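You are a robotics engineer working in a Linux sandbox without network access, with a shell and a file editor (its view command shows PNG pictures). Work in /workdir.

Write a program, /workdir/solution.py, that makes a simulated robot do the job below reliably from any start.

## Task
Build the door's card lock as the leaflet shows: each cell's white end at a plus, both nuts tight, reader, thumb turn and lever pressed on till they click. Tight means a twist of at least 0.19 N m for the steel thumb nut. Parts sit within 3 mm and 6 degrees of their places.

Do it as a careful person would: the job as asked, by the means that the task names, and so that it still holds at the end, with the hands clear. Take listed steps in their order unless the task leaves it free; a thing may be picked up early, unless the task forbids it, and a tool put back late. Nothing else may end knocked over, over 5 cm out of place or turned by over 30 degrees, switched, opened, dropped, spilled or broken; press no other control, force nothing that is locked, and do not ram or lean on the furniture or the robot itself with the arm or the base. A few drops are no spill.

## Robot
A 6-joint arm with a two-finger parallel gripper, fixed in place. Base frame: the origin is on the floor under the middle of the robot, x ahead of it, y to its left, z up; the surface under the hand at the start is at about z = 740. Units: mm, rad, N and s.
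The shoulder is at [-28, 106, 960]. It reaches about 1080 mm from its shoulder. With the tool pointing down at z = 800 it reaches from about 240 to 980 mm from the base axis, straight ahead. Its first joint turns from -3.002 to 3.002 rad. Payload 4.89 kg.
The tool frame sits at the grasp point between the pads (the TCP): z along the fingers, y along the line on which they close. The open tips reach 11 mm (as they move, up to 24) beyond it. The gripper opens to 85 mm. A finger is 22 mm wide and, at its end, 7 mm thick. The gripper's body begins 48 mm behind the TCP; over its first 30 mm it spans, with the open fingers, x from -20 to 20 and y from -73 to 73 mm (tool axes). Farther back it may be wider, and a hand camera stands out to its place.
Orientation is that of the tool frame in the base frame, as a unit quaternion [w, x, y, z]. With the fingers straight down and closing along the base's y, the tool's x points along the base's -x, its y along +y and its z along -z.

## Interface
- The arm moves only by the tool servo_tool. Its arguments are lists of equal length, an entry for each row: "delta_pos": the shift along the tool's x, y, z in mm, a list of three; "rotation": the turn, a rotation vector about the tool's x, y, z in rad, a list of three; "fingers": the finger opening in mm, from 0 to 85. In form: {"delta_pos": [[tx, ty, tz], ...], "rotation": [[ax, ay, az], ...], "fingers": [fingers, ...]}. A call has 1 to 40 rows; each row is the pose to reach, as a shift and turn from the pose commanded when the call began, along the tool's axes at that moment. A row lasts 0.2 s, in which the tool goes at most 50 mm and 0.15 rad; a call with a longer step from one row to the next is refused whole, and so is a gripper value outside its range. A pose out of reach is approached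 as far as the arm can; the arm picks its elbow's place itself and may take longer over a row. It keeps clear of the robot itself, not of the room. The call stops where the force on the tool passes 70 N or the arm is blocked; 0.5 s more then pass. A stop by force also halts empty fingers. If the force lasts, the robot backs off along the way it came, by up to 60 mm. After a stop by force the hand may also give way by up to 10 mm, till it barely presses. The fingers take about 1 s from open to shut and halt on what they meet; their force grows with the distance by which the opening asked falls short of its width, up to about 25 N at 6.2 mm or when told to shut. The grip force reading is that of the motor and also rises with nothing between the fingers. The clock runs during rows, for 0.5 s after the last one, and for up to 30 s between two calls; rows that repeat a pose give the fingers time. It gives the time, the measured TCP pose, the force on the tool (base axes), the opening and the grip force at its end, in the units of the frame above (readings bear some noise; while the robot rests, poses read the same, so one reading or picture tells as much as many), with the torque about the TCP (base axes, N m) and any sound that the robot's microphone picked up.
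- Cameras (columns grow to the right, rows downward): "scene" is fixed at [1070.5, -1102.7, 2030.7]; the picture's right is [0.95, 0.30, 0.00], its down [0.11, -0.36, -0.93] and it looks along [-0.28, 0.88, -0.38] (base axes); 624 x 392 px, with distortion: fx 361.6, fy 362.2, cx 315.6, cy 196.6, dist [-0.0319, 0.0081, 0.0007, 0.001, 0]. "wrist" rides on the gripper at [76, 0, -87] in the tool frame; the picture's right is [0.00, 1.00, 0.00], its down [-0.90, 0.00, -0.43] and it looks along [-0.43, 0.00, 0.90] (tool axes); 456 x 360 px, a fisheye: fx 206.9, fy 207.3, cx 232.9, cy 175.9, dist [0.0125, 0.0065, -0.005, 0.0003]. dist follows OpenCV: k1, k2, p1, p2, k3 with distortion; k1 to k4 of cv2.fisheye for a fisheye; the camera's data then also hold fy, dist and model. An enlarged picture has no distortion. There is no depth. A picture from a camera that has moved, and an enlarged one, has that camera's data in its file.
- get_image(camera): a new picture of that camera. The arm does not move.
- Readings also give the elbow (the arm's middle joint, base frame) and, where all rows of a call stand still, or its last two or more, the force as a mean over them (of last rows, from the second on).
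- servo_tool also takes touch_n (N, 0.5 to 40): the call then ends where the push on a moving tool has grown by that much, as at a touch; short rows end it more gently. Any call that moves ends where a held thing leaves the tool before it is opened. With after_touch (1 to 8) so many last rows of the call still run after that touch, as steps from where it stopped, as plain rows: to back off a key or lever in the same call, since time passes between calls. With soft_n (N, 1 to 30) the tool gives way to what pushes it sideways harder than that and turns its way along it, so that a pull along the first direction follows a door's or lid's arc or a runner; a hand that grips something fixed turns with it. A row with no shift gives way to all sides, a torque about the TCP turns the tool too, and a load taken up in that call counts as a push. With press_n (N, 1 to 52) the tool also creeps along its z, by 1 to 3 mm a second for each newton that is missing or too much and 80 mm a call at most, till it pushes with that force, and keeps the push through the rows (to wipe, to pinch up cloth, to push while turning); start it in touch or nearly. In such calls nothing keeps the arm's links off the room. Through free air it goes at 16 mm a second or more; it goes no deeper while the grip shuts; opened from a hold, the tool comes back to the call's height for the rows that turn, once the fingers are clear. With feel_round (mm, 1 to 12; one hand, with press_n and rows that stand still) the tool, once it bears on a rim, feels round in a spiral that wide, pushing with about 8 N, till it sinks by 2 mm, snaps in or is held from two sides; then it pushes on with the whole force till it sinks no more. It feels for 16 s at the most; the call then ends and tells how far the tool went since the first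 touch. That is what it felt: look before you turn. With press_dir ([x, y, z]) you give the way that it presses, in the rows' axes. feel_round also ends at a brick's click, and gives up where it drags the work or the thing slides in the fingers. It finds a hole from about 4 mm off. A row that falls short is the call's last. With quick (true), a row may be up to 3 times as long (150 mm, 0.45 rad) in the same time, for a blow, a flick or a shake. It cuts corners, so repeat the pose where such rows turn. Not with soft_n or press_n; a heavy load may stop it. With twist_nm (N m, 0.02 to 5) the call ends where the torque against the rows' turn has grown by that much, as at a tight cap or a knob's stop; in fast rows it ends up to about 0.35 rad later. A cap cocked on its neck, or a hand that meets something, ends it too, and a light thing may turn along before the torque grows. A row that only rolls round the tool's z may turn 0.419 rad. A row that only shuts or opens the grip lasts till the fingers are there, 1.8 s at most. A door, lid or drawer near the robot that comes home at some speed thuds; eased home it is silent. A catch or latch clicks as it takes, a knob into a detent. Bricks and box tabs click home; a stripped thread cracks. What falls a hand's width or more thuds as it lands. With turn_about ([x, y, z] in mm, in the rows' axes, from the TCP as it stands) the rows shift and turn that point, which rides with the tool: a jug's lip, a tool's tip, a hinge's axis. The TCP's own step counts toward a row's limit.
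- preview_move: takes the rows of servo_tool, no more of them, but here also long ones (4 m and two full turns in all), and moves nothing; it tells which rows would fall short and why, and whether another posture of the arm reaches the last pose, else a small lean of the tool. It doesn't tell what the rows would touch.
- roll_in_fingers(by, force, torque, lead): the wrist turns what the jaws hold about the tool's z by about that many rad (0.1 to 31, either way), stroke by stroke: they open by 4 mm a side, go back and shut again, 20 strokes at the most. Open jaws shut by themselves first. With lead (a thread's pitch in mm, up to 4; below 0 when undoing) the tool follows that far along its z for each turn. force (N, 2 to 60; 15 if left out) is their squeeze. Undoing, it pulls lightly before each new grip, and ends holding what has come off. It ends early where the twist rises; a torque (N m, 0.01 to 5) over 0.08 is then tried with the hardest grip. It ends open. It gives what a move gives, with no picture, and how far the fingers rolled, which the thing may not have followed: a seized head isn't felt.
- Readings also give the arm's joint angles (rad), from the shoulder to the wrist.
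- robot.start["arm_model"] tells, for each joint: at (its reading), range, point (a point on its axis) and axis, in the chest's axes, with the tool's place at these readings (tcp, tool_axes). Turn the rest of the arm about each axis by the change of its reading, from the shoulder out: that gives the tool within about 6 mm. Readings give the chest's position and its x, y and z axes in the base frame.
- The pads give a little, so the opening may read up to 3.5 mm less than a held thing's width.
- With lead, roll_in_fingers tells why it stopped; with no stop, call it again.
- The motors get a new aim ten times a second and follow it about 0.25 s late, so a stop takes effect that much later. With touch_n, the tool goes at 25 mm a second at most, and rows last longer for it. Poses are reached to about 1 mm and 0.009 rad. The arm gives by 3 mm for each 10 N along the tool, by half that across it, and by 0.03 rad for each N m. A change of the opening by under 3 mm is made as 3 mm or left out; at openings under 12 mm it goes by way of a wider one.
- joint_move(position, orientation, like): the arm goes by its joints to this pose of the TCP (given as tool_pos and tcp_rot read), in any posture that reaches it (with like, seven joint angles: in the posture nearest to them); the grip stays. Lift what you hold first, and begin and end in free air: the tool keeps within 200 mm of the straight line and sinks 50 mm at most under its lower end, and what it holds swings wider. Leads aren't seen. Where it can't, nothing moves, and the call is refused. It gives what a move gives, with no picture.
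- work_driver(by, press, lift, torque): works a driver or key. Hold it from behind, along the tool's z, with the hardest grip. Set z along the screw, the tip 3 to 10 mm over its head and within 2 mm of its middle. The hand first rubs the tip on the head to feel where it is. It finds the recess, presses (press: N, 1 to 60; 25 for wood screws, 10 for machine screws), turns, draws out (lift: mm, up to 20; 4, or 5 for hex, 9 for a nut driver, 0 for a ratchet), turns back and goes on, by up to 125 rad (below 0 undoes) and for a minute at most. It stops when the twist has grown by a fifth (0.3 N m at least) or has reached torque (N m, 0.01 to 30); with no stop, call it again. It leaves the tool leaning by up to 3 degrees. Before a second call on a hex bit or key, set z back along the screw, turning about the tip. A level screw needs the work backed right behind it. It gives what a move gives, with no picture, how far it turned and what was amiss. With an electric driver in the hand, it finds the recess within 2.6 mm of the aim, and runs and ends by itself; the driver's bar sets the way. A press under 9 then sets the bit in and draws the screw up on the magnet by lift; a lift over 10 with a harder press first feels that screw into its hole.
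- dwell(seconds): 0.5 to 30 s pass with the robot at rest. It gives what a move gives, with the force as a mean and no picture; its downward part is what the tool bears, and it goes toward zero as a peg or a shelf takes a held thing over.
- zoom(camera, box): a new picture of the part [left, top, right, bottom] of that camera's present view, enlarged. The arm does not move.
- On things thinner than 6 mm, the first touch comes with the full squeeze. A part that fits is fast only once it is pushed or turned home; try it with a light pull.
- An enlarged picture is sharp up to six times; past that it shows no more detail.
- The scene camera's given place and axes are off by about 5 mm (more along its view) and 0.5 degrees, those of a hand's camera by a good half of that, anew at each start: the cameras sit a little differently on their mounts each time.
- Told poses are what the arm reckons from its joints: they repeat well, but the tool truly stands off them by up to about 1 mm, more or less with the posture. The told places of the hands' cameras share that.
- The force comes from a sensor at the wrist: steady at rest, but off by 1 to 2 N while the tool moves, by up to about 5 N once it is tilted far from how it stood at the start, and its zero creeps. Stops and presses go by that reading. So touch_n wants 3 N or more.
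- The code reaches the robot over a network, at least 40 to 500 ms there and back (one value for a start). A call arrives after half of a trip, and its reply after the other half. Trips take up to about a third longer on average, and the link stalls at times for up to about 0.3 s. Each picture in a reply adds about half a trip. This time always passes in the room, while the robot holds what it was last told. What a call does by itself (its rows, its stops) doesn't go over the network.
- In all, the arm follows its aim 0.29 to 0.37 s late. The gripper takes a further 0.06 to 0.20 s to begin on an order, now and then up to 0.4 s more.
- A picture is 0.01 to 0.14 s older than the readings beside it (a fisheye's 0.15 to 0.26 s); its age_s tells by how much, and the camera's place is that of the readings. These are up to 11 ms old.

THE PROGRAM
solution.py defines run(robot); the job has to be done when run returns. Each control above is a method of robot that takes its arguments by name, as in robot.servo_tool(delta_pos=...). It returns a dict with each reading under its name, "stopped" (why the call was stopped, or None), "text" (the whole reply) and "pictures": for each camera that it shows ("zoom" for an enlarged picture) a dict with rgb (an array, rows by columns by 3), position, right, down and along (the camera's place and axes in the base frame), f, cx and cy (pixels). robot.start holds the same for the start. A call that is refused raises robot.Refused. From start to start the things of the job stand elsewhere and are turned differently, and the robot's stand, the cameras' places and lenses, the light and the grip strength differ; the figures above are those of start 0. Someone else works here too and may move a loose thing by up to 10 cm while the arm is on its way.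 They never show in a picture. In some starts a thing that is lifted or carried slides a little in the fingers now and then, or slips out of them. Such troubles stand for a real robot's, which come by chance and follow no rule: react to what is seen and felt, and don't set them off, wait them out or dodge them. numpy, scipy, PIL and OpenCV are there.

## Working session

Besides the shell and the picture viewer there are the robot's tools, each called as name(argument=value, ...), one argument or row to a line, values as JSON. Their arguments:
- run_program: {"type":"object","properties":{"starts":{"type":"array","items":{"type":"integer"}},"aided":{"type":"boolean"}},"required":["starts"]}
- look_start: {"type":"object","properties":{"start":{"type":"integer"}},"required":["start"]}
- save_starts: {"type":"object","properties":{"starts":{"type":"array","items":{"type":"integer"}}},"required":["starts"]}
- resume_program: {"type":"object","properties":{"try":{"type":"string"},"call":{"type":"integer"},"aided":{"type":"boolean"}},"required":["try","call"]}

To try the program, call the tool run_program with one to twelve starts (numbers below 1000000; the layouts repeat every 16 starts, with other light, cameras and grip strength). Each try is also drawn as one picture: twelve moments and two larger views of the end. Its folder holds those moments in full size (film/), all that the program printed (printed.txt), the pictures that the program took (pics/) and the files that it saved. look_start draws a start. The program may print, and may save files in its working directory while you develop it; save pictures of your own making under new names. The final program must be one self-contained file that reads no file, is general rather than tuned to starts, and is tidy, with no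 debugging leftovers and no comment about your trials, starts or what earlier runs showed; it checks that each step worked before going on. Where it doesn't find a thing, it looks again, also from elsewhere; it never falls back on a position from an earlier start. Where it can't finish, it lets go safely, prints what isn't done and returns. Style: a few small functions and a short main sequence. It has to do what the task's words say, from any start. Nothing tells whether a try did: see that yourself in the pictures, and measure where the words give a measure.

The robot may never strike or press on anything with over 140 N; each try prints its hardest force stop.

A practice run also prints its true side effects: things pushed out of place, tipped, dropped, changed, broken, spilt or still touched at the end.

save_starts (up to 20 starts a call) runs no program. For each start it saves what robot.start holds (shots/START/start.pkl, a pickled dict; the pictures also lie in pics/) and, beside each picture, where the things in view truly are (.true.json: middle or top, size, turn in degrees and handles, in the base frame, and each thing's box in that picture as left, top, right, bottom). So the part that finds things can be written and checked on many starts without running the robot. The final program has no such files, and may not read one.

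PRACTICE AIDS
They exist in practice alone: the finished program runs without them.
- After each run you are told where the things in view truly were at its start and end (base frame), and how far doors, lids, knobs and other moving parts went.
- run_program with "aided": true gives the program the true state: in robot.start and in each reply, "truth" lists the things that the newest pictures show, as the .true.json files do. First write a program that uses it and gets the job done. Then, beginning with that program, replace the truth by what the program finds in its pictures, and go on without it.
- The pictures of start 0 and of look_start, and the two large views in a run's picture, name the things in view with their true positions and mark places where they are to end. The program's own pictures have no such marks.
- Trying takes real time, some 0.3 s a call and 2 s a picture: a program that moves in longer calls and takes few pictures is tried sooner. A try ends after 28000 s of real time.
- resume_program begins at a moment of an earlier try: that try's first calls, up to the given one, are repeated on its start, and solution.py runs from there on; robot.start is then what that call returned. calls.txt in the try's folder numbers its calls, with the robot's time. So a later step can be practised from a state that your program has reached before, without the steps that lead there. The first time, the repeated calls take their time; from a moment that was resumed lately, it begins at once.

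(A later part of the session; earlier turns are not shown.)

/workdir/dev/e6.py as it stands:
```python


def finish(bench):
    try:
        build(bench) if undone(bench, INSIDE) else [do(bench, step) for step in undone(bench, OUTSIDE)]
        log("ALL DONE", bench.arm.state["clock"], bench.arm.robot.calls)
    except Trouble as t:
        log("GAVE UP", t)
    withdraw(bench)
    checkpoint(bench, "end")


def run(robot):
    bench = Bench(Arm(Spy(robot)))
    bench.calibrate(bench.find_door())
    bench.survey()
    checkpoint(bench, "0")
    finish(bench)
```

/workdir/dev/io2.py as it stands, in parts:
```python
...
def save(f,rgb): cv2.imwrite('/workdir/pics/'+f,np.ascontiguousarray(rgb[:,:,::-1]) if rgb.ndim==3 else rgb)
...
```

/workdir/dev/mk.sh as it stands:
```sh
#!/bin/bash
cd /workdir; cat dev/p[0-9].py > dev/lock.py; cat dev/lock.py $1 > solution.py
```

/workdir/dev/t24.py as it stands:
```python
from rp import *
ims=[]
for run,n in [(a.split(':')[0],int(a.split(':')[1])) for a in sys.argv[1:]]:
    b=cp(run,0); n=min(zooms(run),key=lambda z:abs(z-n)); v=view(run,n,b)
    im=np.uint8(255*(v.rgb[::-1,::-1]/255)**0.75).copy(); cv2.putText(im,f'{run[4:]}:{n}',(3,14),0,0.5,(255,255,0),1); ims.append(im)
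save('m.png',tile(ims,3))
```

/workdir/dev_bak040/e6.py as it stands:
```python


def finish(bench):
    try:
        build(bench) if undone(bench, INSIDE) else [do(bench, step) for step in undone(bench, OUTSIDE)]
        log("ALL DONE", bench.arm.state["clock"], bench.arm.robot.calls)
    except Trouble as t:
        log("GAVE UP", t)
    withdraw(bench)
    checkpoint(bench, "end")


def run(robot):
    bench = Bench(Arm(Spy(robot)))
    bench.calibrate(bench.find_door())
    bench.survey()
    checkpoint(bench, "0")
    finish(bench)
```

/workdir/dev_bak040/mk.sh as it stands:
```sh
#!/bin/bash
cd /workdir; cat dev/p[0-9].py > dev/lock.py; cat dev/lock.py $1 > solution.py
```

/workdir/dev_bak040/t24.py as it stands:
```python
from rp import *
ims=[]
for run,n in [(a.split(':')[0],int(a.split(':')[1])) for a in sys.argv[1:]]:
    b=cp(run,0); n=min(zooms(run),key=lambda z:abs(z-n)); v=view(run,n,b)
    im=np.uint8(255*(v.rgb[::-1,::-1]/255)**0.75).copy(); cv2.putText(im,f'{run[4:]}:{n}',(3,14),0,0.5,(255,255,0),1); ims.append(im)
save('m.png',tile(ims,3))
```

```bash
cd /workdir && grep -v resid runs/040_start78/log.txt | cut -c1-190 | sed -n 141,230p; ls runs/040_start78 runs/040_start78/film; sed -n 150,215p runs/040_start78/texts.txt | cut -c1-260
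```

```text
inspect cell 0.81 0.82 [0.78 0.71 1.37]
grasp [ 3.   -0.   25.94] width 50.20 lean 0.02 then 0.00 rest 0.00 cost 0.30 open 55
pregrasp cell 0.90 [0.05 0.01 1.24] z 3.89 tilt 0.16
   grip 50.50 50.20 [0.2, 0.4, 1.0] [ 0.11  0.09 -0.17]
   hold 0.97 0.95 [-0.28 -0.28  0.01] [-0.08 -0.08 -0.37] 50.50
   hold 0.95 0.91 [-0.03 -0.05 -0.02] [-0.16 -0.01 -0.  ] 50.50
   drift 0.88 [0.41 0.06 0.04] -0.12
   miss [-0.04 -0.09 10.33] [0.19 0.01 0.42] [0.5, 0.0, 0.3] 516.20
   miss [ 0.1  -0.09  2.43] [0.19 0.01 0.42] [-0.1, 0.2, 1.7] 518.70
   hold 0.89 0.88 [ 0.02 -0.07 -0.01] [-0.3   0.   -0.12] 50.50
   drift 0.91 [ 0.13 -0.23  0.2 ] -0.20
   height 2.44
   drift 0.85 [ 0.01 -0.03 -0.01] 0.01
   verify cell 0.83 [-0.15 -0.54  0.85] [ 0.   -0.07  0.07] 0.88 1.31
TRUTH cell [-0.9  0.4  0.1] yaw 0 tilt 9
cpu 116.64 1547.86
CHECKPOINT 8 call 188
inspect cell 0.73 0.74 [ 0.5  -0.03 -0.  ]
SHIFT cell [-267.45 -143.48  -50.05]
grasp [-2.63 -0.   33.67] width 14 lean 0.65 then 0.65 rest 0.00 cost 6.69 open 23
pregrasp cell 0.87 [-0.02 -0.01  0.03] z 0.08 tilt 0.08
   grip 13.90 14 [1.4, -0.3, 1.5] [ 0.11 -0.14  0.61]
examine cell 0.76 [419.16 600.81 752.59] door [-268.69 -144.2   -37.05] tilt 3.57
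grasp [ 3.    0.   25.94] width 50.20 lean 0.06 then 0.00 rest 0.00 cost 0.30 open 59
pregrasp cell 0.89 [-0.03 -0.03 -0.05] z 5.95 tilt 3.22
   grip 50.50 50.20 [0.5, -0.1, 1.5] [ 0.46 -0.29 -0.54]
   hold 0.92 0.89 [-0.25  0.48  0.16] [-0.25 -0.09 -0.15] 50.50
   hold 0.93 0.90 [-0.06  0.01  0.08] [ 0.09 -0.03 -0.06] 50.50
   drift 0.93 [ 0.05 -0.07  0.03] -0.12
   miss [ 0.45 -0.17 11.31] [-0.22  0.09  0.28] [0.2, 0.0, 1.0] 646.60
   miss [0.02 0.25 1.71] [-0.22  0.09  0.28] [0.1, -0.4, 2.0] 649.50
   hold 0.88 0.83 [-0.31  0.01  0.05] [ 0.06 -0.09  0.28] 50.50
   drift 0.88 [ 0.43  0.15 -0.27] -0.10
   height 2.04
   drift 0.79 [ 0.14 -0.02 -0.1 ] -0.02
   verify cell 0.86 [-0.12 -0.21 -0.59] [ 0.    0.79 -0.05] -0.25 0.75
TRUTH cell [-0.5 -1.   0.1] yaw 0 tilt 9
cpu 136.64 1698.23
CHECKPOINT 9 call 230
inspect cell 0.64 0.69 [ 0.32 -0.09  0.  ]
   again 0.64 0.69 [ 0.32 -0.09  0.  ]
SHIFT cell [-262.39  -83.58  -50.05]
grasp [19.61 -0.   29.11] width 14 lean 0.13 then 0.13 rest 0.00 cost 4.07 open 23
pregrasp cell 0.89 [-0.06 -0.03  0.21] z 0.26 tilt 0.01
   grip 13.90 14 [0.4, 0.3, 1.1] [-0.25  0.11 -0.06]
examine cell 0.76 [464.61 639.97 747.37] door [-264.32  -84.38  -42.27] tilt 1.17
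grasp [ 3.   -0.   25.94] width 50.20 lean 0.00 then 0.00 rest 0.00 cost 0.30 open 59
pregrasp cell 0.79 [0.06 0.08 0.16] z 0.32 tilt 0.18
   grip 50.50 50.20 [-0.3, 0.3, 1.3] [-0.06 -0.49  0.35]
   hold 0.92 0.90 [-0.18 -0.18  0.06] [-0.09 -0.05 -0.19] 50.50
   hold 0.92 0.88 [ 0.06 -0.05 -0.02] [-0.15  0.01  0.02] 50.50
   drift 0.83 [0.27 0.08 0.01] -0.06
   miss [ 0.44 -0.56 10.25] [0.09 0.3  0.13] [0.1, -0.3, 0.9] 766.30
   miss [ 0.8  -0.63  3.15] [0.09 0.3  0.13] [-0.4, 0.0, 2.2] 768.70
   hold 0.94 0.89 [-0.01 -0.07 -0.04] [-0.21 -0.01  0.02] 50.50
   drift 0.75 [0.57 0.19 0.28] -0.00
   height 3.17
   drift 0.81 [-0.02  0.01 -0.15] -0.02
   verify cell 0.93 [ 0.66 -0.26  1.17] [0.   0.82 0.22] 1.53 1.42
TRUTH cell [-0.2 -1.   0.1] yaw 0 tilt 10
cpu 160.19 1871.44
CHECKPOINT 10 call 269
   drift 0.80 [0.11 0.01 0.05] -0.01
   verify cell holder 0.75 [-0.25 -1.03  0.58] [ 1.13 -0.15 -0.12] 1.22 
   drift 0.83 [ 0.08  0.03 -0.09] -0.02
   verify cell holder 0.84 [-0.25  0.04  0.23] [-0.01 -0.01 -0.21] 0.24 
   drift 0.85 [ 0.29  0.19 -0.11] 0.01
   verify long spindle 0.84 [-0.01  0.11  0.06] [ 0.17  0.24 -0.9 ] 0.09 
   drift 0.87 [ 0.03  0.   -0.  ] 0.00
   verify short spindle 0.92 [-0.01 -0.34 -0.66] [-0.05  0.17 -2.35] -0.65 
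   drift 0.88 [-0.02  0.02 -0.04] 0.01
   verify spring cassette 0.87 [ 0.04  0.66 -0.17] [ 0.81  0.54 -0.31] 0.19 
   drift 0.83 [ 0.08  0.19 -0.01] -0.03
   verify circuit board 0.96 [ 0.58  0.3  -0.48] [ 1.    0.09 -0.15] 0.00 
   drift 0.91 [ 0.04 -0.01 -0.  ] 0.00
   verify clutch motor 0.92 [-0.04  0.29 -0.06] [ 0.1  -0.65 -0.46] 0.11 
   drift 0.80 [-0.02 -0.01  0.04] -0.00
   verify cell 0.92 [-0.75  0.19  1.02] [-0.   -0.21  0.72] 1.11 1.02
   drift 0.85 [ 0.06 -0.03  0.07] -0.01
   verify cell 0.86 [-0.09 -0.35 -1.92] [ 0.    1.32 -0.41] -1.34 1.29
   drift 0.80 [0.03 0.01 0.05] 0.00
   verify cell 0.93 [-0.75  0.38  0.88] [-0.   -0.45  0.01] 1.08 1.10
   drift 0.82 [-0.03 -0.01  0.03] -0.01
   verify cell 0.92 [ 0.26 -0.31  0.43] [ 0.   -0.17  0.03] 0.51 1.31
inspect lock cover 1.00 1.00 [0.34 0.18 0.06]
grasp [ 0.   0.  23.7] width 66 lean 0.00 then 0.00 rest 0.00 cost 0.00 open 75
pregrasp lock cover 1.00 [-0.27  0.2   0.05] z 0.16 tilt 0.06
   grip 66.00 66 [0.5, 0.0, 0.7] [-0.92  0.05 -0.53]
   hold 0.99 0.98 [0.02 0.13 0.3 ] [-0.01  0.    0.1 ] 66.00
   hold 0.96 0.94 [0.02 0.04 0.18] [ 0.12  0.17 -0.05] 66.00
runs/040_start78:
calls.txt
cp_0.pkl
cp_1.pkl
cp_10.pkl
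cp_11.pkl
cp_12.pkl
cp_13.pkl
cp_14.pkl
cp_15.pkl
cp_16.pkl
cp_17.pkl
cp_2.pkl
cp_3.pkl
cp_4.pkl
cp_5.pkl
cp_6.pkl
cp_7.pkl
cp_8.pkl
cp_9.pkl
cp_end.pkl
cp_trouble370.pkl
film
film.png
log.txt
pics
printed.txt
solution.py
texts.txt

runs/040_start78/film:
00_0s.png
01_49s.png
02_83s.png
03_187s.png
04_264s.png
05_379s.png
06_470s.png
07_660s.png
08_950s.png
09_1290s.png
10_1445s.png
11_1628s.png
150 servo_tool [] [691.6, 531.8, 820.0] [0.4, 0.6, 1.4] [-0.07, 0.04, 0.04] 22.0 
151 servo_tool [] [691.3, 531.8, 865.4] [-0.1, 0.2, 0.8] [-0.04, -0.02, 0.0] 22.0 
152 zoom [('camera', 'wrist')] None None None None 
153 servo_tool [] [565.0, 617.4, 912.5] [0.6, 0.3, 1.0] [-0.04, 0.07, 0.03] 22.0 
154 zoom [('camera', 'wrist')] None None None None 
155 servo_tool [] [511.1, 565.6, 787.7] [-0.2, 0.0, 0.9] [0.01, -0.04, 0.03] 58.9 
156 zoom [('camera', 'wrist')] None None None None 
157 servo_tool [] [511.0, 565.7, 779.4] [0.2, -0.1, 0.8] [0.02, 0.03, 0.03] 58.9 
158 servo_tool [('touch_n', 5)] [511.3, 565.8, 765.5] [0.4, 0.2, 1.2] [-0.03, 0.04, 0.01] 58.9 
159 servo_tool [] [511.3, 565.8, 765.8] [0.5, 0.3, 1.3] [-0.05, 0.06, 0.01] 50.5 
160 servo_tool [] [511.1, 565.5, 787.5] [0.1, 0.1, 0.2] [-0.01, 0.02, 0.02] 50.5 
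161 zoom [('camera', 'wrist')] None None None None 
162 servo_tool [] [626.6, 596.6, 833.7] [0.1, -0.3, 0.7] [0.06, 0.01, 0.03] 50.5 
163 zoom [('camera', 'wrist')] None None None None 
164 servo_tool [] [626.5, 596.9, 822.4] [0.8, 0.0, 0.6] [0.01, 0.1, 0.02] 50.5 
165 servo_tool [('touch_n', 4)] [626.7, 596.7, 814.5] [0.3, 0.2, 1.6] [-0.02, 0.03, 0.03] 50.5 stopped in row 9: the force on the tool changed by as much as was asked; the commanded pose now lies on the row's line, as far along as the tool got
166 zoom [('camera', 'wrist')] None None None None 
167 servo_tool [] [626.8, 596.7, 814.5] [0.3, 0.1, 1.4] [-0.02, 0.05, 0.03] 57.4 
168 servo_tool [] [626.7, 596.4, 859.9] [0.4, 0.3, 0.2] [-0.04, 0.06, 0.02] 57.4 
169 zoom [('camera', 'wrist')] None None None None 
170 servo_tool [] [455.6, 782.5, 913.2] [0.5, 0.0, 0.5] [0.02, 0.07, 0.02] 57.4 
171 zoom [('camera', 'wrist')] None None None None 
172 servo_tool [] [506.6, 732.1, 792.8] [0.5, 0.2, 0.8] [-0.01, 0.06, 0.06] 53.9 
173 zoom [('camera', 'wrist')] None None None None 
174 servo_tool [] [505.4, 732.0, 785.5] [-0.2, 0.2, 0.6] [-0.03, -0.02, 0.03] 53.9 
175 servo_tool [('touch_n', 5)] [506.3, 731.9, 769.4] [0.4, 0.3, 1.1] [-0.04, 0.06, 0.05] 53.9 
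176 servo_tool [] [506.3, 731.9, 769.6] [0.2, 0.4, 1.0] [-0.03, 0.04, 0.05] 50.5 
177 servo_tool [] [506.5, 731.8, 790.1] [0.5, -0.1, 0.1] [0.03, 0.09, 0.01] 50.5 
178 zoom [('camera', 'wrist')] None None None None 
179 servo_tool [] [524.3, 671.8, 790.6] [0.2, 0.5, 0.3] [-0.06, 0.05, 0.01] 50.5 
180 servo_tool [] [552.3, 581.2, 820.8] [0.3, 0.2, 0.6] [-0.02, 0.06, 0.03] 50.5 
181 servo_tool [] [641.9, 582.4, 833.6] [0.1, -0.5, 0.5] [0.07, 0.01, 0.01] 50.5 
182 zoom [('camera', 'wrist')] None None None None 
183 servo_tool [] [641.8, 582.5, 822.4] [0.5, 0.0, 0.3] [0.02, 0.08, 0.03] 50.5 
184 servo_tool [('touch_n', 4)] [641.7, 582.4, 814.5] [-0.1, 0.2, 1.7] [-0.02, -0.01, 0.05] 50.5 stopped in row 9: the force on the tool changed by as much as was asked; the commanded pose now lies on the row's line, as far along as the tool got
185 zoom [('camera', 'wrist')] None None None None 
186 servo_tool [] [641.7, 582.4, 814.5] [0.0, 0.2, 1.1] [-0.02, -0.01, 0.06] 57.4 
187 servo_tool [] [641.8, 582.5, 859.3] [-0.4, -0.4, 0.7] [0.05, -0.06, 0.02] 57.4 
188 zoom [('camera', 'wrist')] None None None None 
189 servo_tool [] [634.6, 741.9, 901.5] [0.4, -0.4, 0.7] [0.04, 0.07, 0.03] 57.4 
190 zoom [('camera', 'wrist')] None None None None 
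191 servo_tool [] [627.0, 764.7, 876.0] [1.2, 0.3, 1.4] [-0.07, 0.22, 0.04] 23.2 
192 servo_tool [] [618.5, 801.2, 835.0] [1.1, -0.6, 1.1] [0.06, 0.21, 0.08] 23.2 
193 servo_tool [] [609.6, 830.1, 812.0] [1.3, -0.5, 1.4] [0.07, 0.27, 0.09] 23.2 
194 servo_tool [] [608.3, 834.2, 794.3] [1.1, -0.5, 1.6] [0.05, 0.26, 0.1] 23.2 
195 zoom [('camera', 'wrist')] None None None None 
196 servo_tool [] [608.5, 834.2, 785.9] [2.0, -0.1, 1.6] [0.02, 0.36, 0.09] 23.2 
197 servo_tool [('touch_n', 5)] [608.4, 834.2, 767.5] [1.2, -0.4, 1.4] [0.03, 0.25, 0.07] 23.2 
198 servo_tool [] [608.4, 834.3, 767.6] [1.4, -0.3, 1.5] [0.01, 0.27, 0.07] 13.9 
199 servo_tool [] [608.5, 834.2, 788.4] [1.6, -0.2, 0.7] [0.03, 0.27, 0.06] 13.9 
200 servo_tool [] [570.9, 786.9, 798.9] [1.0, -0.4, 0.7] [0.08, 0.2, 0.05] 13.9 
201 servo_tool [] [513.2, 712.6, 807.2] [0.5, -0.2, 0.7] [0.05, 0.1, 0.02] 13.9 
202 servo_tool [] [434.5, 613.1, 779.3] [0.7, 0.0, 2.6] [0.11, 0.0, 0.0] 13.9 
203 servo_tool [('touch_n', 4)] [434.5, 613.2, 779.0] [0.3, 0.0, 2.2] [0.13, 0.0, 0.0] 13.9 stopped in row 3: the force on the tool changed by as much as was asked; the commanded pose now lies on the row's line, as far along as the tool got
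204 servo_tool [] [434.5, 613.2, 779.1] [0.3, -0.3, 1.5] [0.15, -0.04, 0.0] 20.1 
205 servo_tool [] [434.2, 612.9, 824.0] [-0.2, 0.3, 1.4] [0.08, -0.09, 0.04] 20.1 
206 servo_tool [] [447.3, 712.1, 929.8] [0.0, 0.0, 1.0] [0.02, -0.01, 0.0] 20.1 
207 zoom [('camera', 'wrist')] None None None None 
208 servo_tool [] [436.8, 599.7, 930.1] [0.5, 0.1, 0.9] [-0.01, 0.09, 0.02] 20.1 
209 zoom [('camera', 'wrist')] None None None None 
210 servo_tool [] [538.7, 647.5, 930.0] [-0.2, -0.3, 1.0] [0.04, -0.03, 0.02] 20.1 
211 zoom [('camera', 'wrist')] None None None None 
212 servo_tool [] [428.1, 605.0, 816.9] [0.5, 0.5, 1.4] [-0.06, 0.1, 0.02] 58.9 
213 servo_tool [] [415.6, 600.9, 798.2] [0.3, 0.3, 1.6] [-0.03, 0.06, 0.02] 58.9 
214 zoom [('camera', 'wrist')] None None None None 
215 servo_tool [] [415.7, 600.8, 789.8] [0.4, 0.3, 1.2] [-0.03, 0.07, 0.04] 58.9 
```

```bash
cd /workdir && dev/mk.sh dev/e6.py && OMP_NUM_THREADS=1 python dev/t24.py 040_start78:171 040_start78:173 040_start78:178 040_start78:182 040_start78:188 040_start78:207 && ls -la pics/m.png; python -c "
from PIL import Image
ims=[Image.open('/workdir/runs/040_start78/film/'+f) for f in ('06_470s.png','07_660s.png')]
print(ims[0].size)
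W=sum(i.size[0] for i in ims); o=Image.new('RGB',(W,ims[0].size[1]))
x=0
for i in ims: o.paste(i,(x,0)); x+=i.size[0]
o.save('/workdir/pics/f.png')"
```

```text
-rw-r--r-- 1 agent agent 1682193 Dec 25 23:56 pics/m.png
(640, 400)
```

View /workdir/pics/m.png

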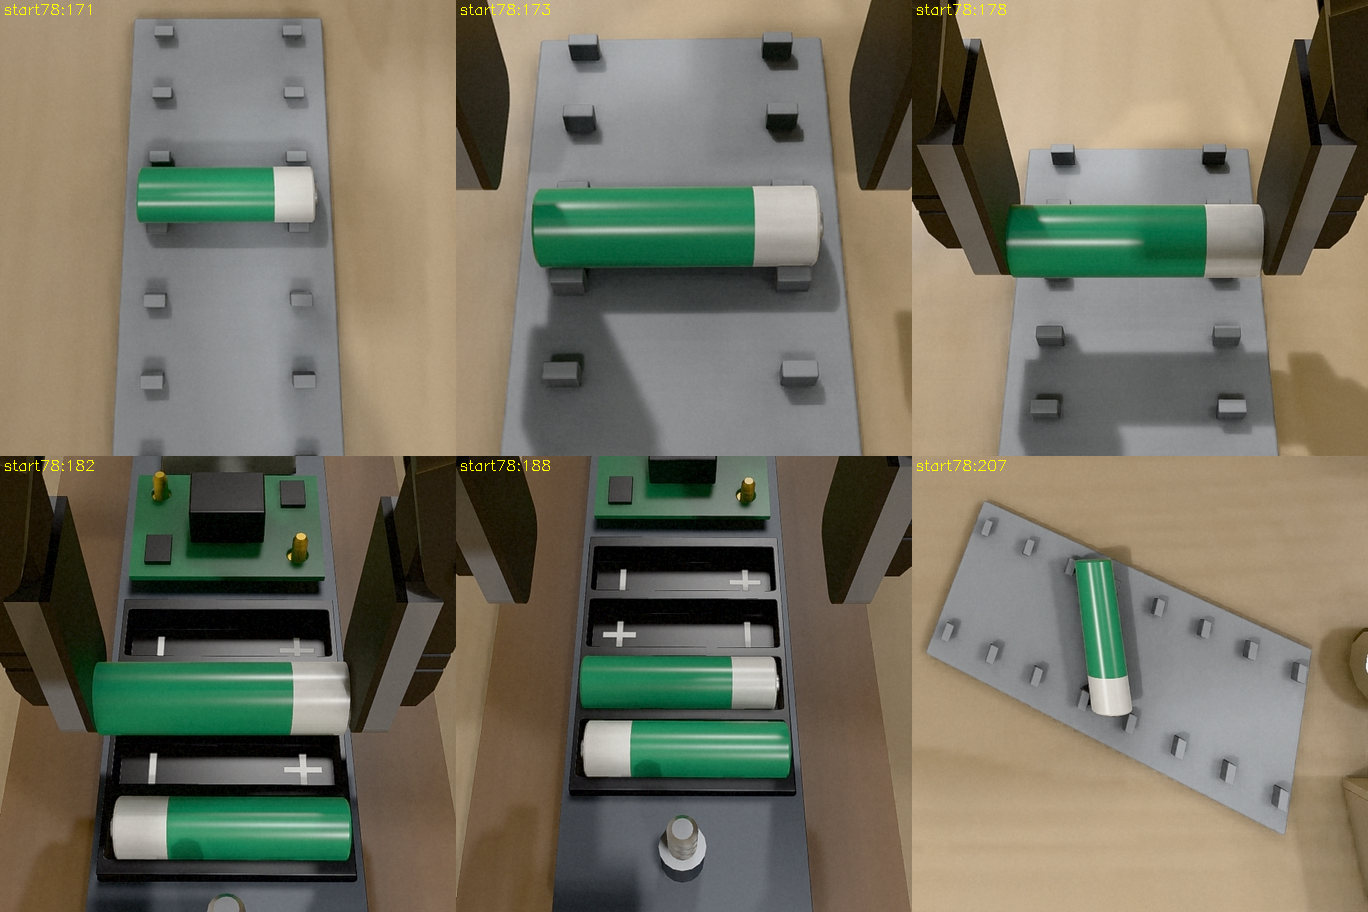

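```bash
cd /workdir && python -c "
from PIL import Image
import glob
fs=['06_470s.png','07_660s.png']
ims=[Image.open('/workdir/runs/040_start78/film/'+f).resize((960,600)) for f in fs]
o=Image.new('RGB',(1920,600))
for k,i in enumerate(ims): o.paste(i,(960*k,0))
o.save('/workdir/pics/f.png')"; ls runs/040_start78/pics | wc -l; ls runs/040_start78/pics | sed -n 60,140p | tr '\n' ' '; sed -n 176,204p runs/040_start78/calls.txt | cut -c1-200
```

```text
282
096_zoom.png 100_zoom.json 100_zoom.png 102_zoom.json 102_zoom.png 106_zoom.json 106_zoom.png 111_zoom.json 111_zoom.png 114_zoom.json 114_zoom.png 117_zoom.json 117_zoom.png 120_zoom.json 120_zoom.png 124_zoom.json 124_zoom.png 126_zoom.json 126_zoom.png 131_zoom.json 131_zoom.png 134_zoom.json 134_zoom.png 138_zoom.json 138_zoom.png 141_zoom.json 141_zoom.png 144_zoom.json 144_zoom.png 146_zoom.json 146_zoom.png 151_zoom.json 151_zoom.png 154_zoom.json 154_zoom.png 158_zoom.json 158_zoom.png 161_zoom.json 161_zoom.png 163_zoom.json 163_zoom.png 167_zoom.json 167_zoom.png 172_zoom.json 172_zoom.png 174_zoom.json 174_zoom.png 179_zoom.json 179_zoom.png 182_zoom.json 182_zoom.png 184_zoom.json 184_zoom.png 186_zoom.json 186_zoom.png 192_zoom.json 192_zoom.png 194_zoom.json 194_zoom.png 197_zoom.json 197_zoom.png 201_zoom.json 201_zoom.png 203_zoom.json 203_zoom.png 205_zoom.json 205_zoom.png 210_zoom.json 210_zoom.png 215_zoom.json 215_zoom.png 218_zoom.json 218_zoom.png 221_zoom.json 221_zoom.png 223_zoom.json 223_zoom.png 229_zoom.json 229_zoom.png 243_zoom.json 243_zoom.png 176 490.3 s servo_tool
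177 492.0 s servo_tool
178 492.3 s zoom
179 501.6 s servo_tool
180 506.8 s servo_tool
181 513.7 s servo_tool
182 514.0 s zoom
183 516.2 s servo_tool
184 518.7 s servo_tool
185 519.1 s zoom
186 521.1 s servo_tool
187 523.0 s servo_tool
188 523.3 s zoom
189 528.0 s servo_tool
190 528.3 s zoom
191 539.5 s servo_tool
192 544.6 s servo_tool
193 549.8 s servo_tool
194 552.5 s servo_tool
195 552.8 s zoom
196 554.5 s servo_tool
197 557.3 s servo_tool
198 559.2 s servo_tool
199 560.9 s servo_tool
200 567.1 s servo_tool
201 572.2 s servo_tool
202 580.5 s servo_tool
203 582.0 s servo_tool
204 583.7 s servo_tool
```

View /workdir/pics/f.png

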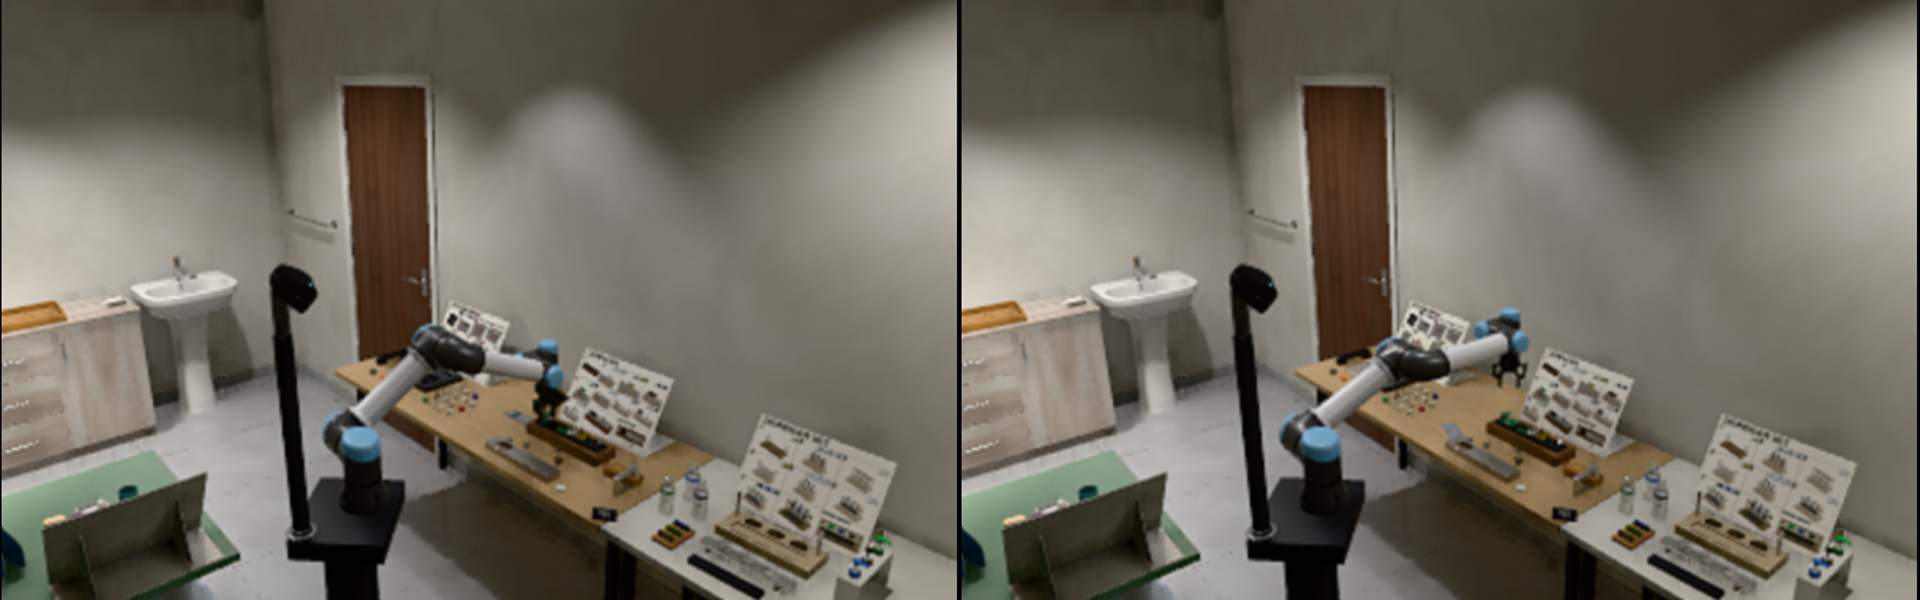

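```bash
cd /workdir && cat > solution.py <<'EOF'
def run(robot):
    r = robot.get_image(camera="scene")
    for t in r["truth"]:
        if "rest" in t["name"]:
            print(t["name"], t["centre"], t["yaw"], t["tilt"])
EOF
```

```text
(no output)
```

resume_program(
  try="040_start78",
  call=199,
  aided=true,
)

```text
start 78: the program ran to its end; ended at 561 s after 1 calls; force stops 0; side effects: lock cell0 is still touched; picture: runs/041_start78/film.png
truly, at the start (base frame, mm): long spindle middle [853.0, 316.0, 783.0], turned -40.0 degrees; spring cassette middle [766.0, 173.0, 746.0], turned 63.0 degrees; clutch motor middle [877.0, 126.0, 750.0], turned 113.0 degrees; circuit board middle [466.0, 640.0, 746.0], turned -18.0 degrees; cell holder middle [374.0, 562.0, 745.0], turned 0.0 degrees; green cell middle [625.0, 838.0, 747.0], turned 11.0 degrees; green cell middle [508.0, 730.0, 751.0], turned 45.0 degrees; green cell middle [511.0, 566.0, 747.0], turned -41.0 degrees; green cell middle [634.0, 751.0, 747.0], turned 25.0 degrees; lock cover middle [536.0, 371.0, 754.0], turned -46.0 degrees; nylon bush middle [673.0, 206.0, 744.0], turned 135.0 degrees; steel thumb nut middle [487.0, 516.0, 747.0], turned -54.0 degrees; steel thumb nut middle [551.0, 479.0, 747.0], turned 66.0 degrees; card reader middle [806.0, 57.0, 747.0], turned 173.0 degrees; thumb turn middle [668.0, 369.0, 754.0], turned -114.0 degrees; lever handle middle [887.0, 220.0, 791.0], turned -40.0 degrees
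truly, at the end (base frame, mm): spring cassette middle [751.0, 473.0, 796.0], turned 45.0 degrees; clutch motor middle [719.0, 504.0, 793.0], turned 135.0 degrees; circuit board middle [691.0, 532.0, 799.0], turned -45.0 degrees; cell holder middle [645.0, 578.0, 788.0], turned -45.0 degrees; green cell middle [625.0, 838.0, 768.0], turned 11.0 degrees; green cell middle [634.0, 751.0, 747.0], turned 25.0 degrees; lock cover middle [536.0, 371.0, 754.0], turned -46.0 degrees; nylon bush middle [673.0, 206.0, 744.0], turned 135.0 degrees; card reader middle [806.0, 57.0, 747.0], turned 173.0 degrees; thumb turn middle [668.0, 369.0, 754.0], turned -114.0 degrees; lever handle middle [887.0, 220.0, 791.0], turned -40.0 degrees; cell rest middle [520.0, 718.0, 744.0], turned -45.0 degrees; leaflet middle [892.0, 643.0, 873.0], turned -45.0 degrees
```

```bash
cd /workdir && cat > solution.py <<'EOF'
def run(robot):
    r = robot.get_image(camera="wrist")
    r = robot.zoom(camera="scene", box=[300, 200, 404, 300])
    print(robot.start["tool_pos"], robot.start["tcp_rot"], robot.start["force"], robot.start["joint angles"] if "joint angles" in robot.start else "")
    for t in r["truth"]:
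        if "rest" in t["name"]:
            print(t["name"], t["centre"], t["yaw"], t["tilt"])
EOF
sed -n 200,202p runs/040_start78/texts.txt; grep -n -A14 "grip 13.90 14 \[1.4" runs/040_start78/log.txt | cut -c1-150
```

```text
200 servo_tool [] [570.9, 786.9, 798.9] [1.0, -0.4, 0.7] [0.08, 0.2, 0.05] 13.9 
201 servo_tool [] [513.2, 712.6, 807.2] [0.5, -0.2, 0.7] [0.05, 0.1, 0.02] 13.9 
202 servo_tool [] [434.5, 613.1, 779.3] [0.7, 0.0, 2.6] [0.11, 0.0, 0.0] 13.9 
293:   grip 13.90 14 [1.4, -0.3, 1.5] [ 0.11 -0.14  0.61]
294-      resid [-0.52 -0.13  0.11] [ 0.55  3.79 -1.36] False {}
295-      resid [-0.51 -0.39  0.25] [ 0.75  0.39 -1.91] False {}
296-      resid [-0.9   0.42  0.27] [ 0.93  3.62 -8.08] False {}
297-      resid [-0.91  0.34  0.17] [ 5.09  1.46 -4.86] False {}
298-      resid [ -0.7    0.24 -16.04] [ 4.37  3.21 -5.1 ] True {'touch_n': 4}
299-      resid [-0.7   0.24 -0.1 ] [ 4.37  3.21 -5.1 ] False {}
300-      resid [-0.4   0.54  0.  ] [ 4.37  3.21 -5.1 ] False {}
301-      resid [-0.36 -0.15  0.4 ] [ 2.93  3.38 -0.43] False {}
302-      resid [-0.08 -0.03  0.1 ] [2.92 3.38 0.  ] False {}
303-      resid [0.11 0.06 0.2 ] [2.92 3.38 0.  ] False {}
304-examine cell 0.76 [419.16 600.81 752.59] door [-268.69 -144.2   -37.05] tilt 3.57
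305-grasp [ 3.    0.   25.94] width 50.20 lean 0.06 then 0.00 rest 0.00 cost 0.30 open 59
306-      resid [-0.68  0.38 -0.43] [ 5.38 -0.55 -3.21] False {}
307-      resid [-0.58 -0.21 -0.51] [ 1.15 -1.38 -2.68] False {}
```

resume_program(
  try="040_start78",
  call=201,
  aided=true,
)

```text
start 78: the program ran to its end; ended at 573 s after 2 calls; force stops 0; side effects: lock cell0 is still touched; picture: runs/042_start78/film.png
truly, at the start (base frame, mm): long spindle middle [853.0, 316.0, 783.0], turned -40.0 degrees; spring cassette middle [766.0, 173.0, 746.0], turned 63.0 degrees; clutch motor middle [877.0, 126.0, 750.0], turned 113.0 degrees; circuit board middle [466.0, 640.0, 746.0], turned -18.0 degrees; cell holder middle [374.0, 562.0, 745.0], turned 0.0 degrees; green cell middle [625.0, 838.0, 747.0], turned 11.0 degrees; green cell middle [508.0, 730.0, 751.0], turned 45.0 degrees; green cell middle [511.0, 566.0, 747.0], turned -41.0 degrees; green cell middle [634.0, 751.0, 747.0], turned 25.0 degrees; lock cover middle [536.0, 371.0, 754.0], turned -46.0 degrees; nylon bush middle [673.0, 206.0, 744.0], turned 135.0 degrees; steel thumb nut middle [487.0, 516.0, 747.0], turned -54.0 degrees; steel thumb nut middle [551.0, 479.0, 747.0], turned 66.0 degrees; card reader middle [806.0, 57.0, 747.0], turned 173.0 degrees; thumb turn middle [668.0, 369.0, 754.0], turned -114.0 degrees; lever handle middle [887.0, 220.0, 791.0], turned -40.0 degrees
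truly, at the end (base frame, mm): long spindle middle [750.0, 473.0, 797.0], turned -46.0 degrees; short spindle middle [786.0, 437.0, 791.0], turned 45.0 degrees; spring cassette middle [751.0, 473.0, 796.0], turned 45.0 degrees; clutch motor middle [719.0, 504.0, 793.0], turned 135.0 degrees; circuit board middle [691.0, 532.0, 799.0], turned -45.0 degrees; cell holder middle [645.0, 578.0, 788.0], turned -45.0 degrees; green cell middle [511.0, 714.0, 770.0], turned -71.0 degrees; green cell middle [639.0, 585.0, 793.0], turned -135.0 degrees; green cell middle [626.0, 597.0, 793.0], turned 45.0 degrees; green cell middle [634.0, 751.0, 747.0], turned 25.0 degrees; lock cover middle [536.0, 371.0, 754.0], turned -46.0 degrees; nylon bush middle [673.0, 206.0, 744.0], turned 135.0 degrees; steel thumb nut middle [487.0, 516.0, 747.0], turned -54.0 degrees; steel thumb nut middle [551.0, 479.0, 747.0], turned 66.0 degrees; card reader middle [806.0, 57.0, 747.0], turned 173.0 degrees; thumb turn middle [668.0, 369.0, 754.0], turned -114.0 degrees
[513.1, 712.6, 807.3] [0.07, 0.822, -0.561, 0.072] [0.5, -0.2, 0.7] [0.89, 1.143, 0.0, 0.632, 1.646, 1.724, -1.045]
```

```bash
cd /workdir && ls runs/042_start78/pics runs/042_start78/film; python -c "
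from PIL import Image
import glob
fs=sorted(glob.glob('/workdir/runs/042_start78/pics/*.png'))[-2:]
print(fs)
ims=[Image.open(f) for f in fs]
ims=[i.resize((i.size[0]*700//i.size[1],700)) for i in ims]
o=Image.new('RGB',(sum(i.size[0] for i in ims),700)); x=0
for i in ims: o.paste(i,(x,0)); x+=i.size[0]
o.save('/workdir/pics/f.png')"
```

```text
runs/042_start78/film:
00_559s.png
01_559s.png
02_559s.png
03_559s.png
04_559s.png
05_559s.png
06_573s.png
07_573s.png
08_573s.png
09_573s.png
10_573s.png
11_573s.png

runs/042_start78/pics:
239_wrist.json
239_wrist.png
240_zoom.json
240_zoom.png
['/workdir/runs/042_start78/pics/239_wrist.png', '/workdir/runs/042_start78/pics/240_zoom.png']
```

View /workdir/pics/f.png

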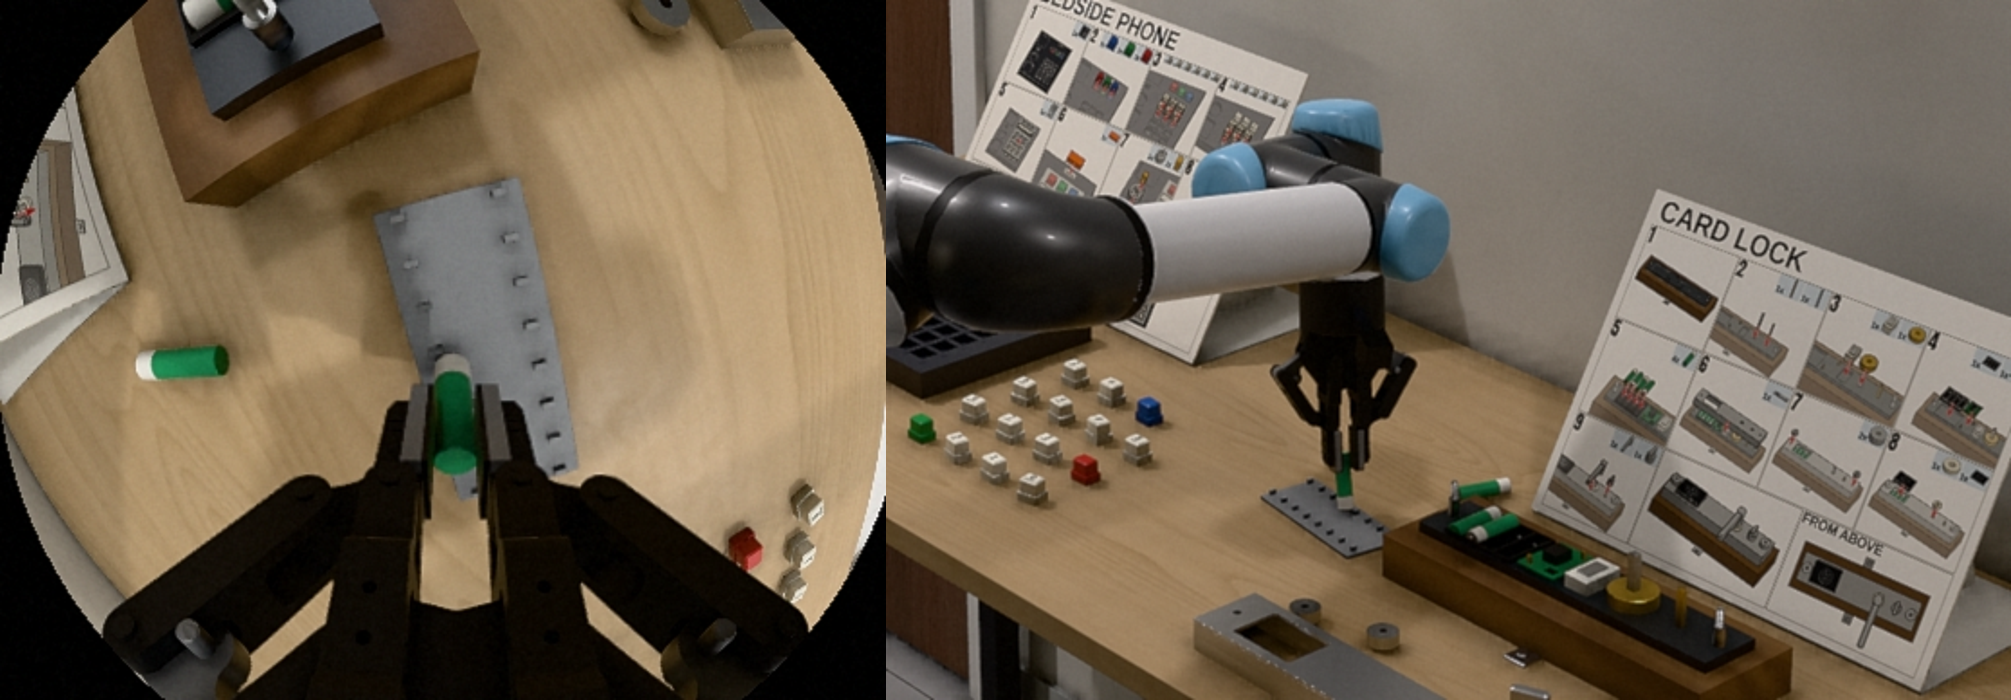

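```bash
cd /workdir; dev/mk.sh dev/e6.py; grep -v resid runs/040_start85/log.txt | cut -c1-190 | sed -n '/CHECKPOINT 4/,+14p'; cd dev; time OMP_NUM_THREADS=1 python t26.py 040_start85 trouble163 HOLDER; cd ..;  OMP_NUM_THREADS=1 python dev/t24.py 040_start85:163 040_start85:160 040_start85:150
```

```text
CHECKPOINT 4 call 137
inspect cell holder 0.98 0.99 [-0.37 -0.57  0.02]
SHIFT cell holder [ 140.13 -120.79  -50.04]
grasp [29.28 -7.13 11.55] width 54.40 lean 0.52 then 0.52 rest 0.00 cost 10.52 open 76
pregrasp cell holder 0.08 [-0.    0.    0.01] z 0.07 tilt 0.09
TROUBLE the cell holder is not where it was call 143
CHECKPOINT trouble143 call 143
   truth [([-297.0, 222.0, -45.0], 125, 0)]
examine cell holder 0.35 [600.38 897.83 797.95] door [-299.88  194.93    8.23] tilt 137.26
leads [array([-297.,  224.,  -50.]), array([-208.,  199.,   28.]), array([-281.,  183.,   35.])]
examine cell holder 0.89 [621.58 915.02 744.69] door [-297.01  222.07  -45.03] tilt 0.05
TROUBLE there is no way to take the cell holder call 163
CHECKPOINT trouble163 call 163
   truth [([-297.0, 222.0, -45.0], 125, 0)]
examine cell holder 0.89 [621.7  915.14 744.59] door [-297.01  222.24  -45.13] tilt 0.18
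[-297.01  222.07  -44.91] [[-0.58 -0.82  0.  ]
 [ 0.82 -0.58 -0.  ]
 [ 0.    0.    1.  ]]
2448 Counter({'reach': 2386, 'table': 56, 'joints': 6})
2 Counter()
2448 Counter({'reach': 2386, 'table': 56, 'joints': 6})
48 Counter()
real	0m5.231s
user	0m4.994s
sys	0m0.130s
```

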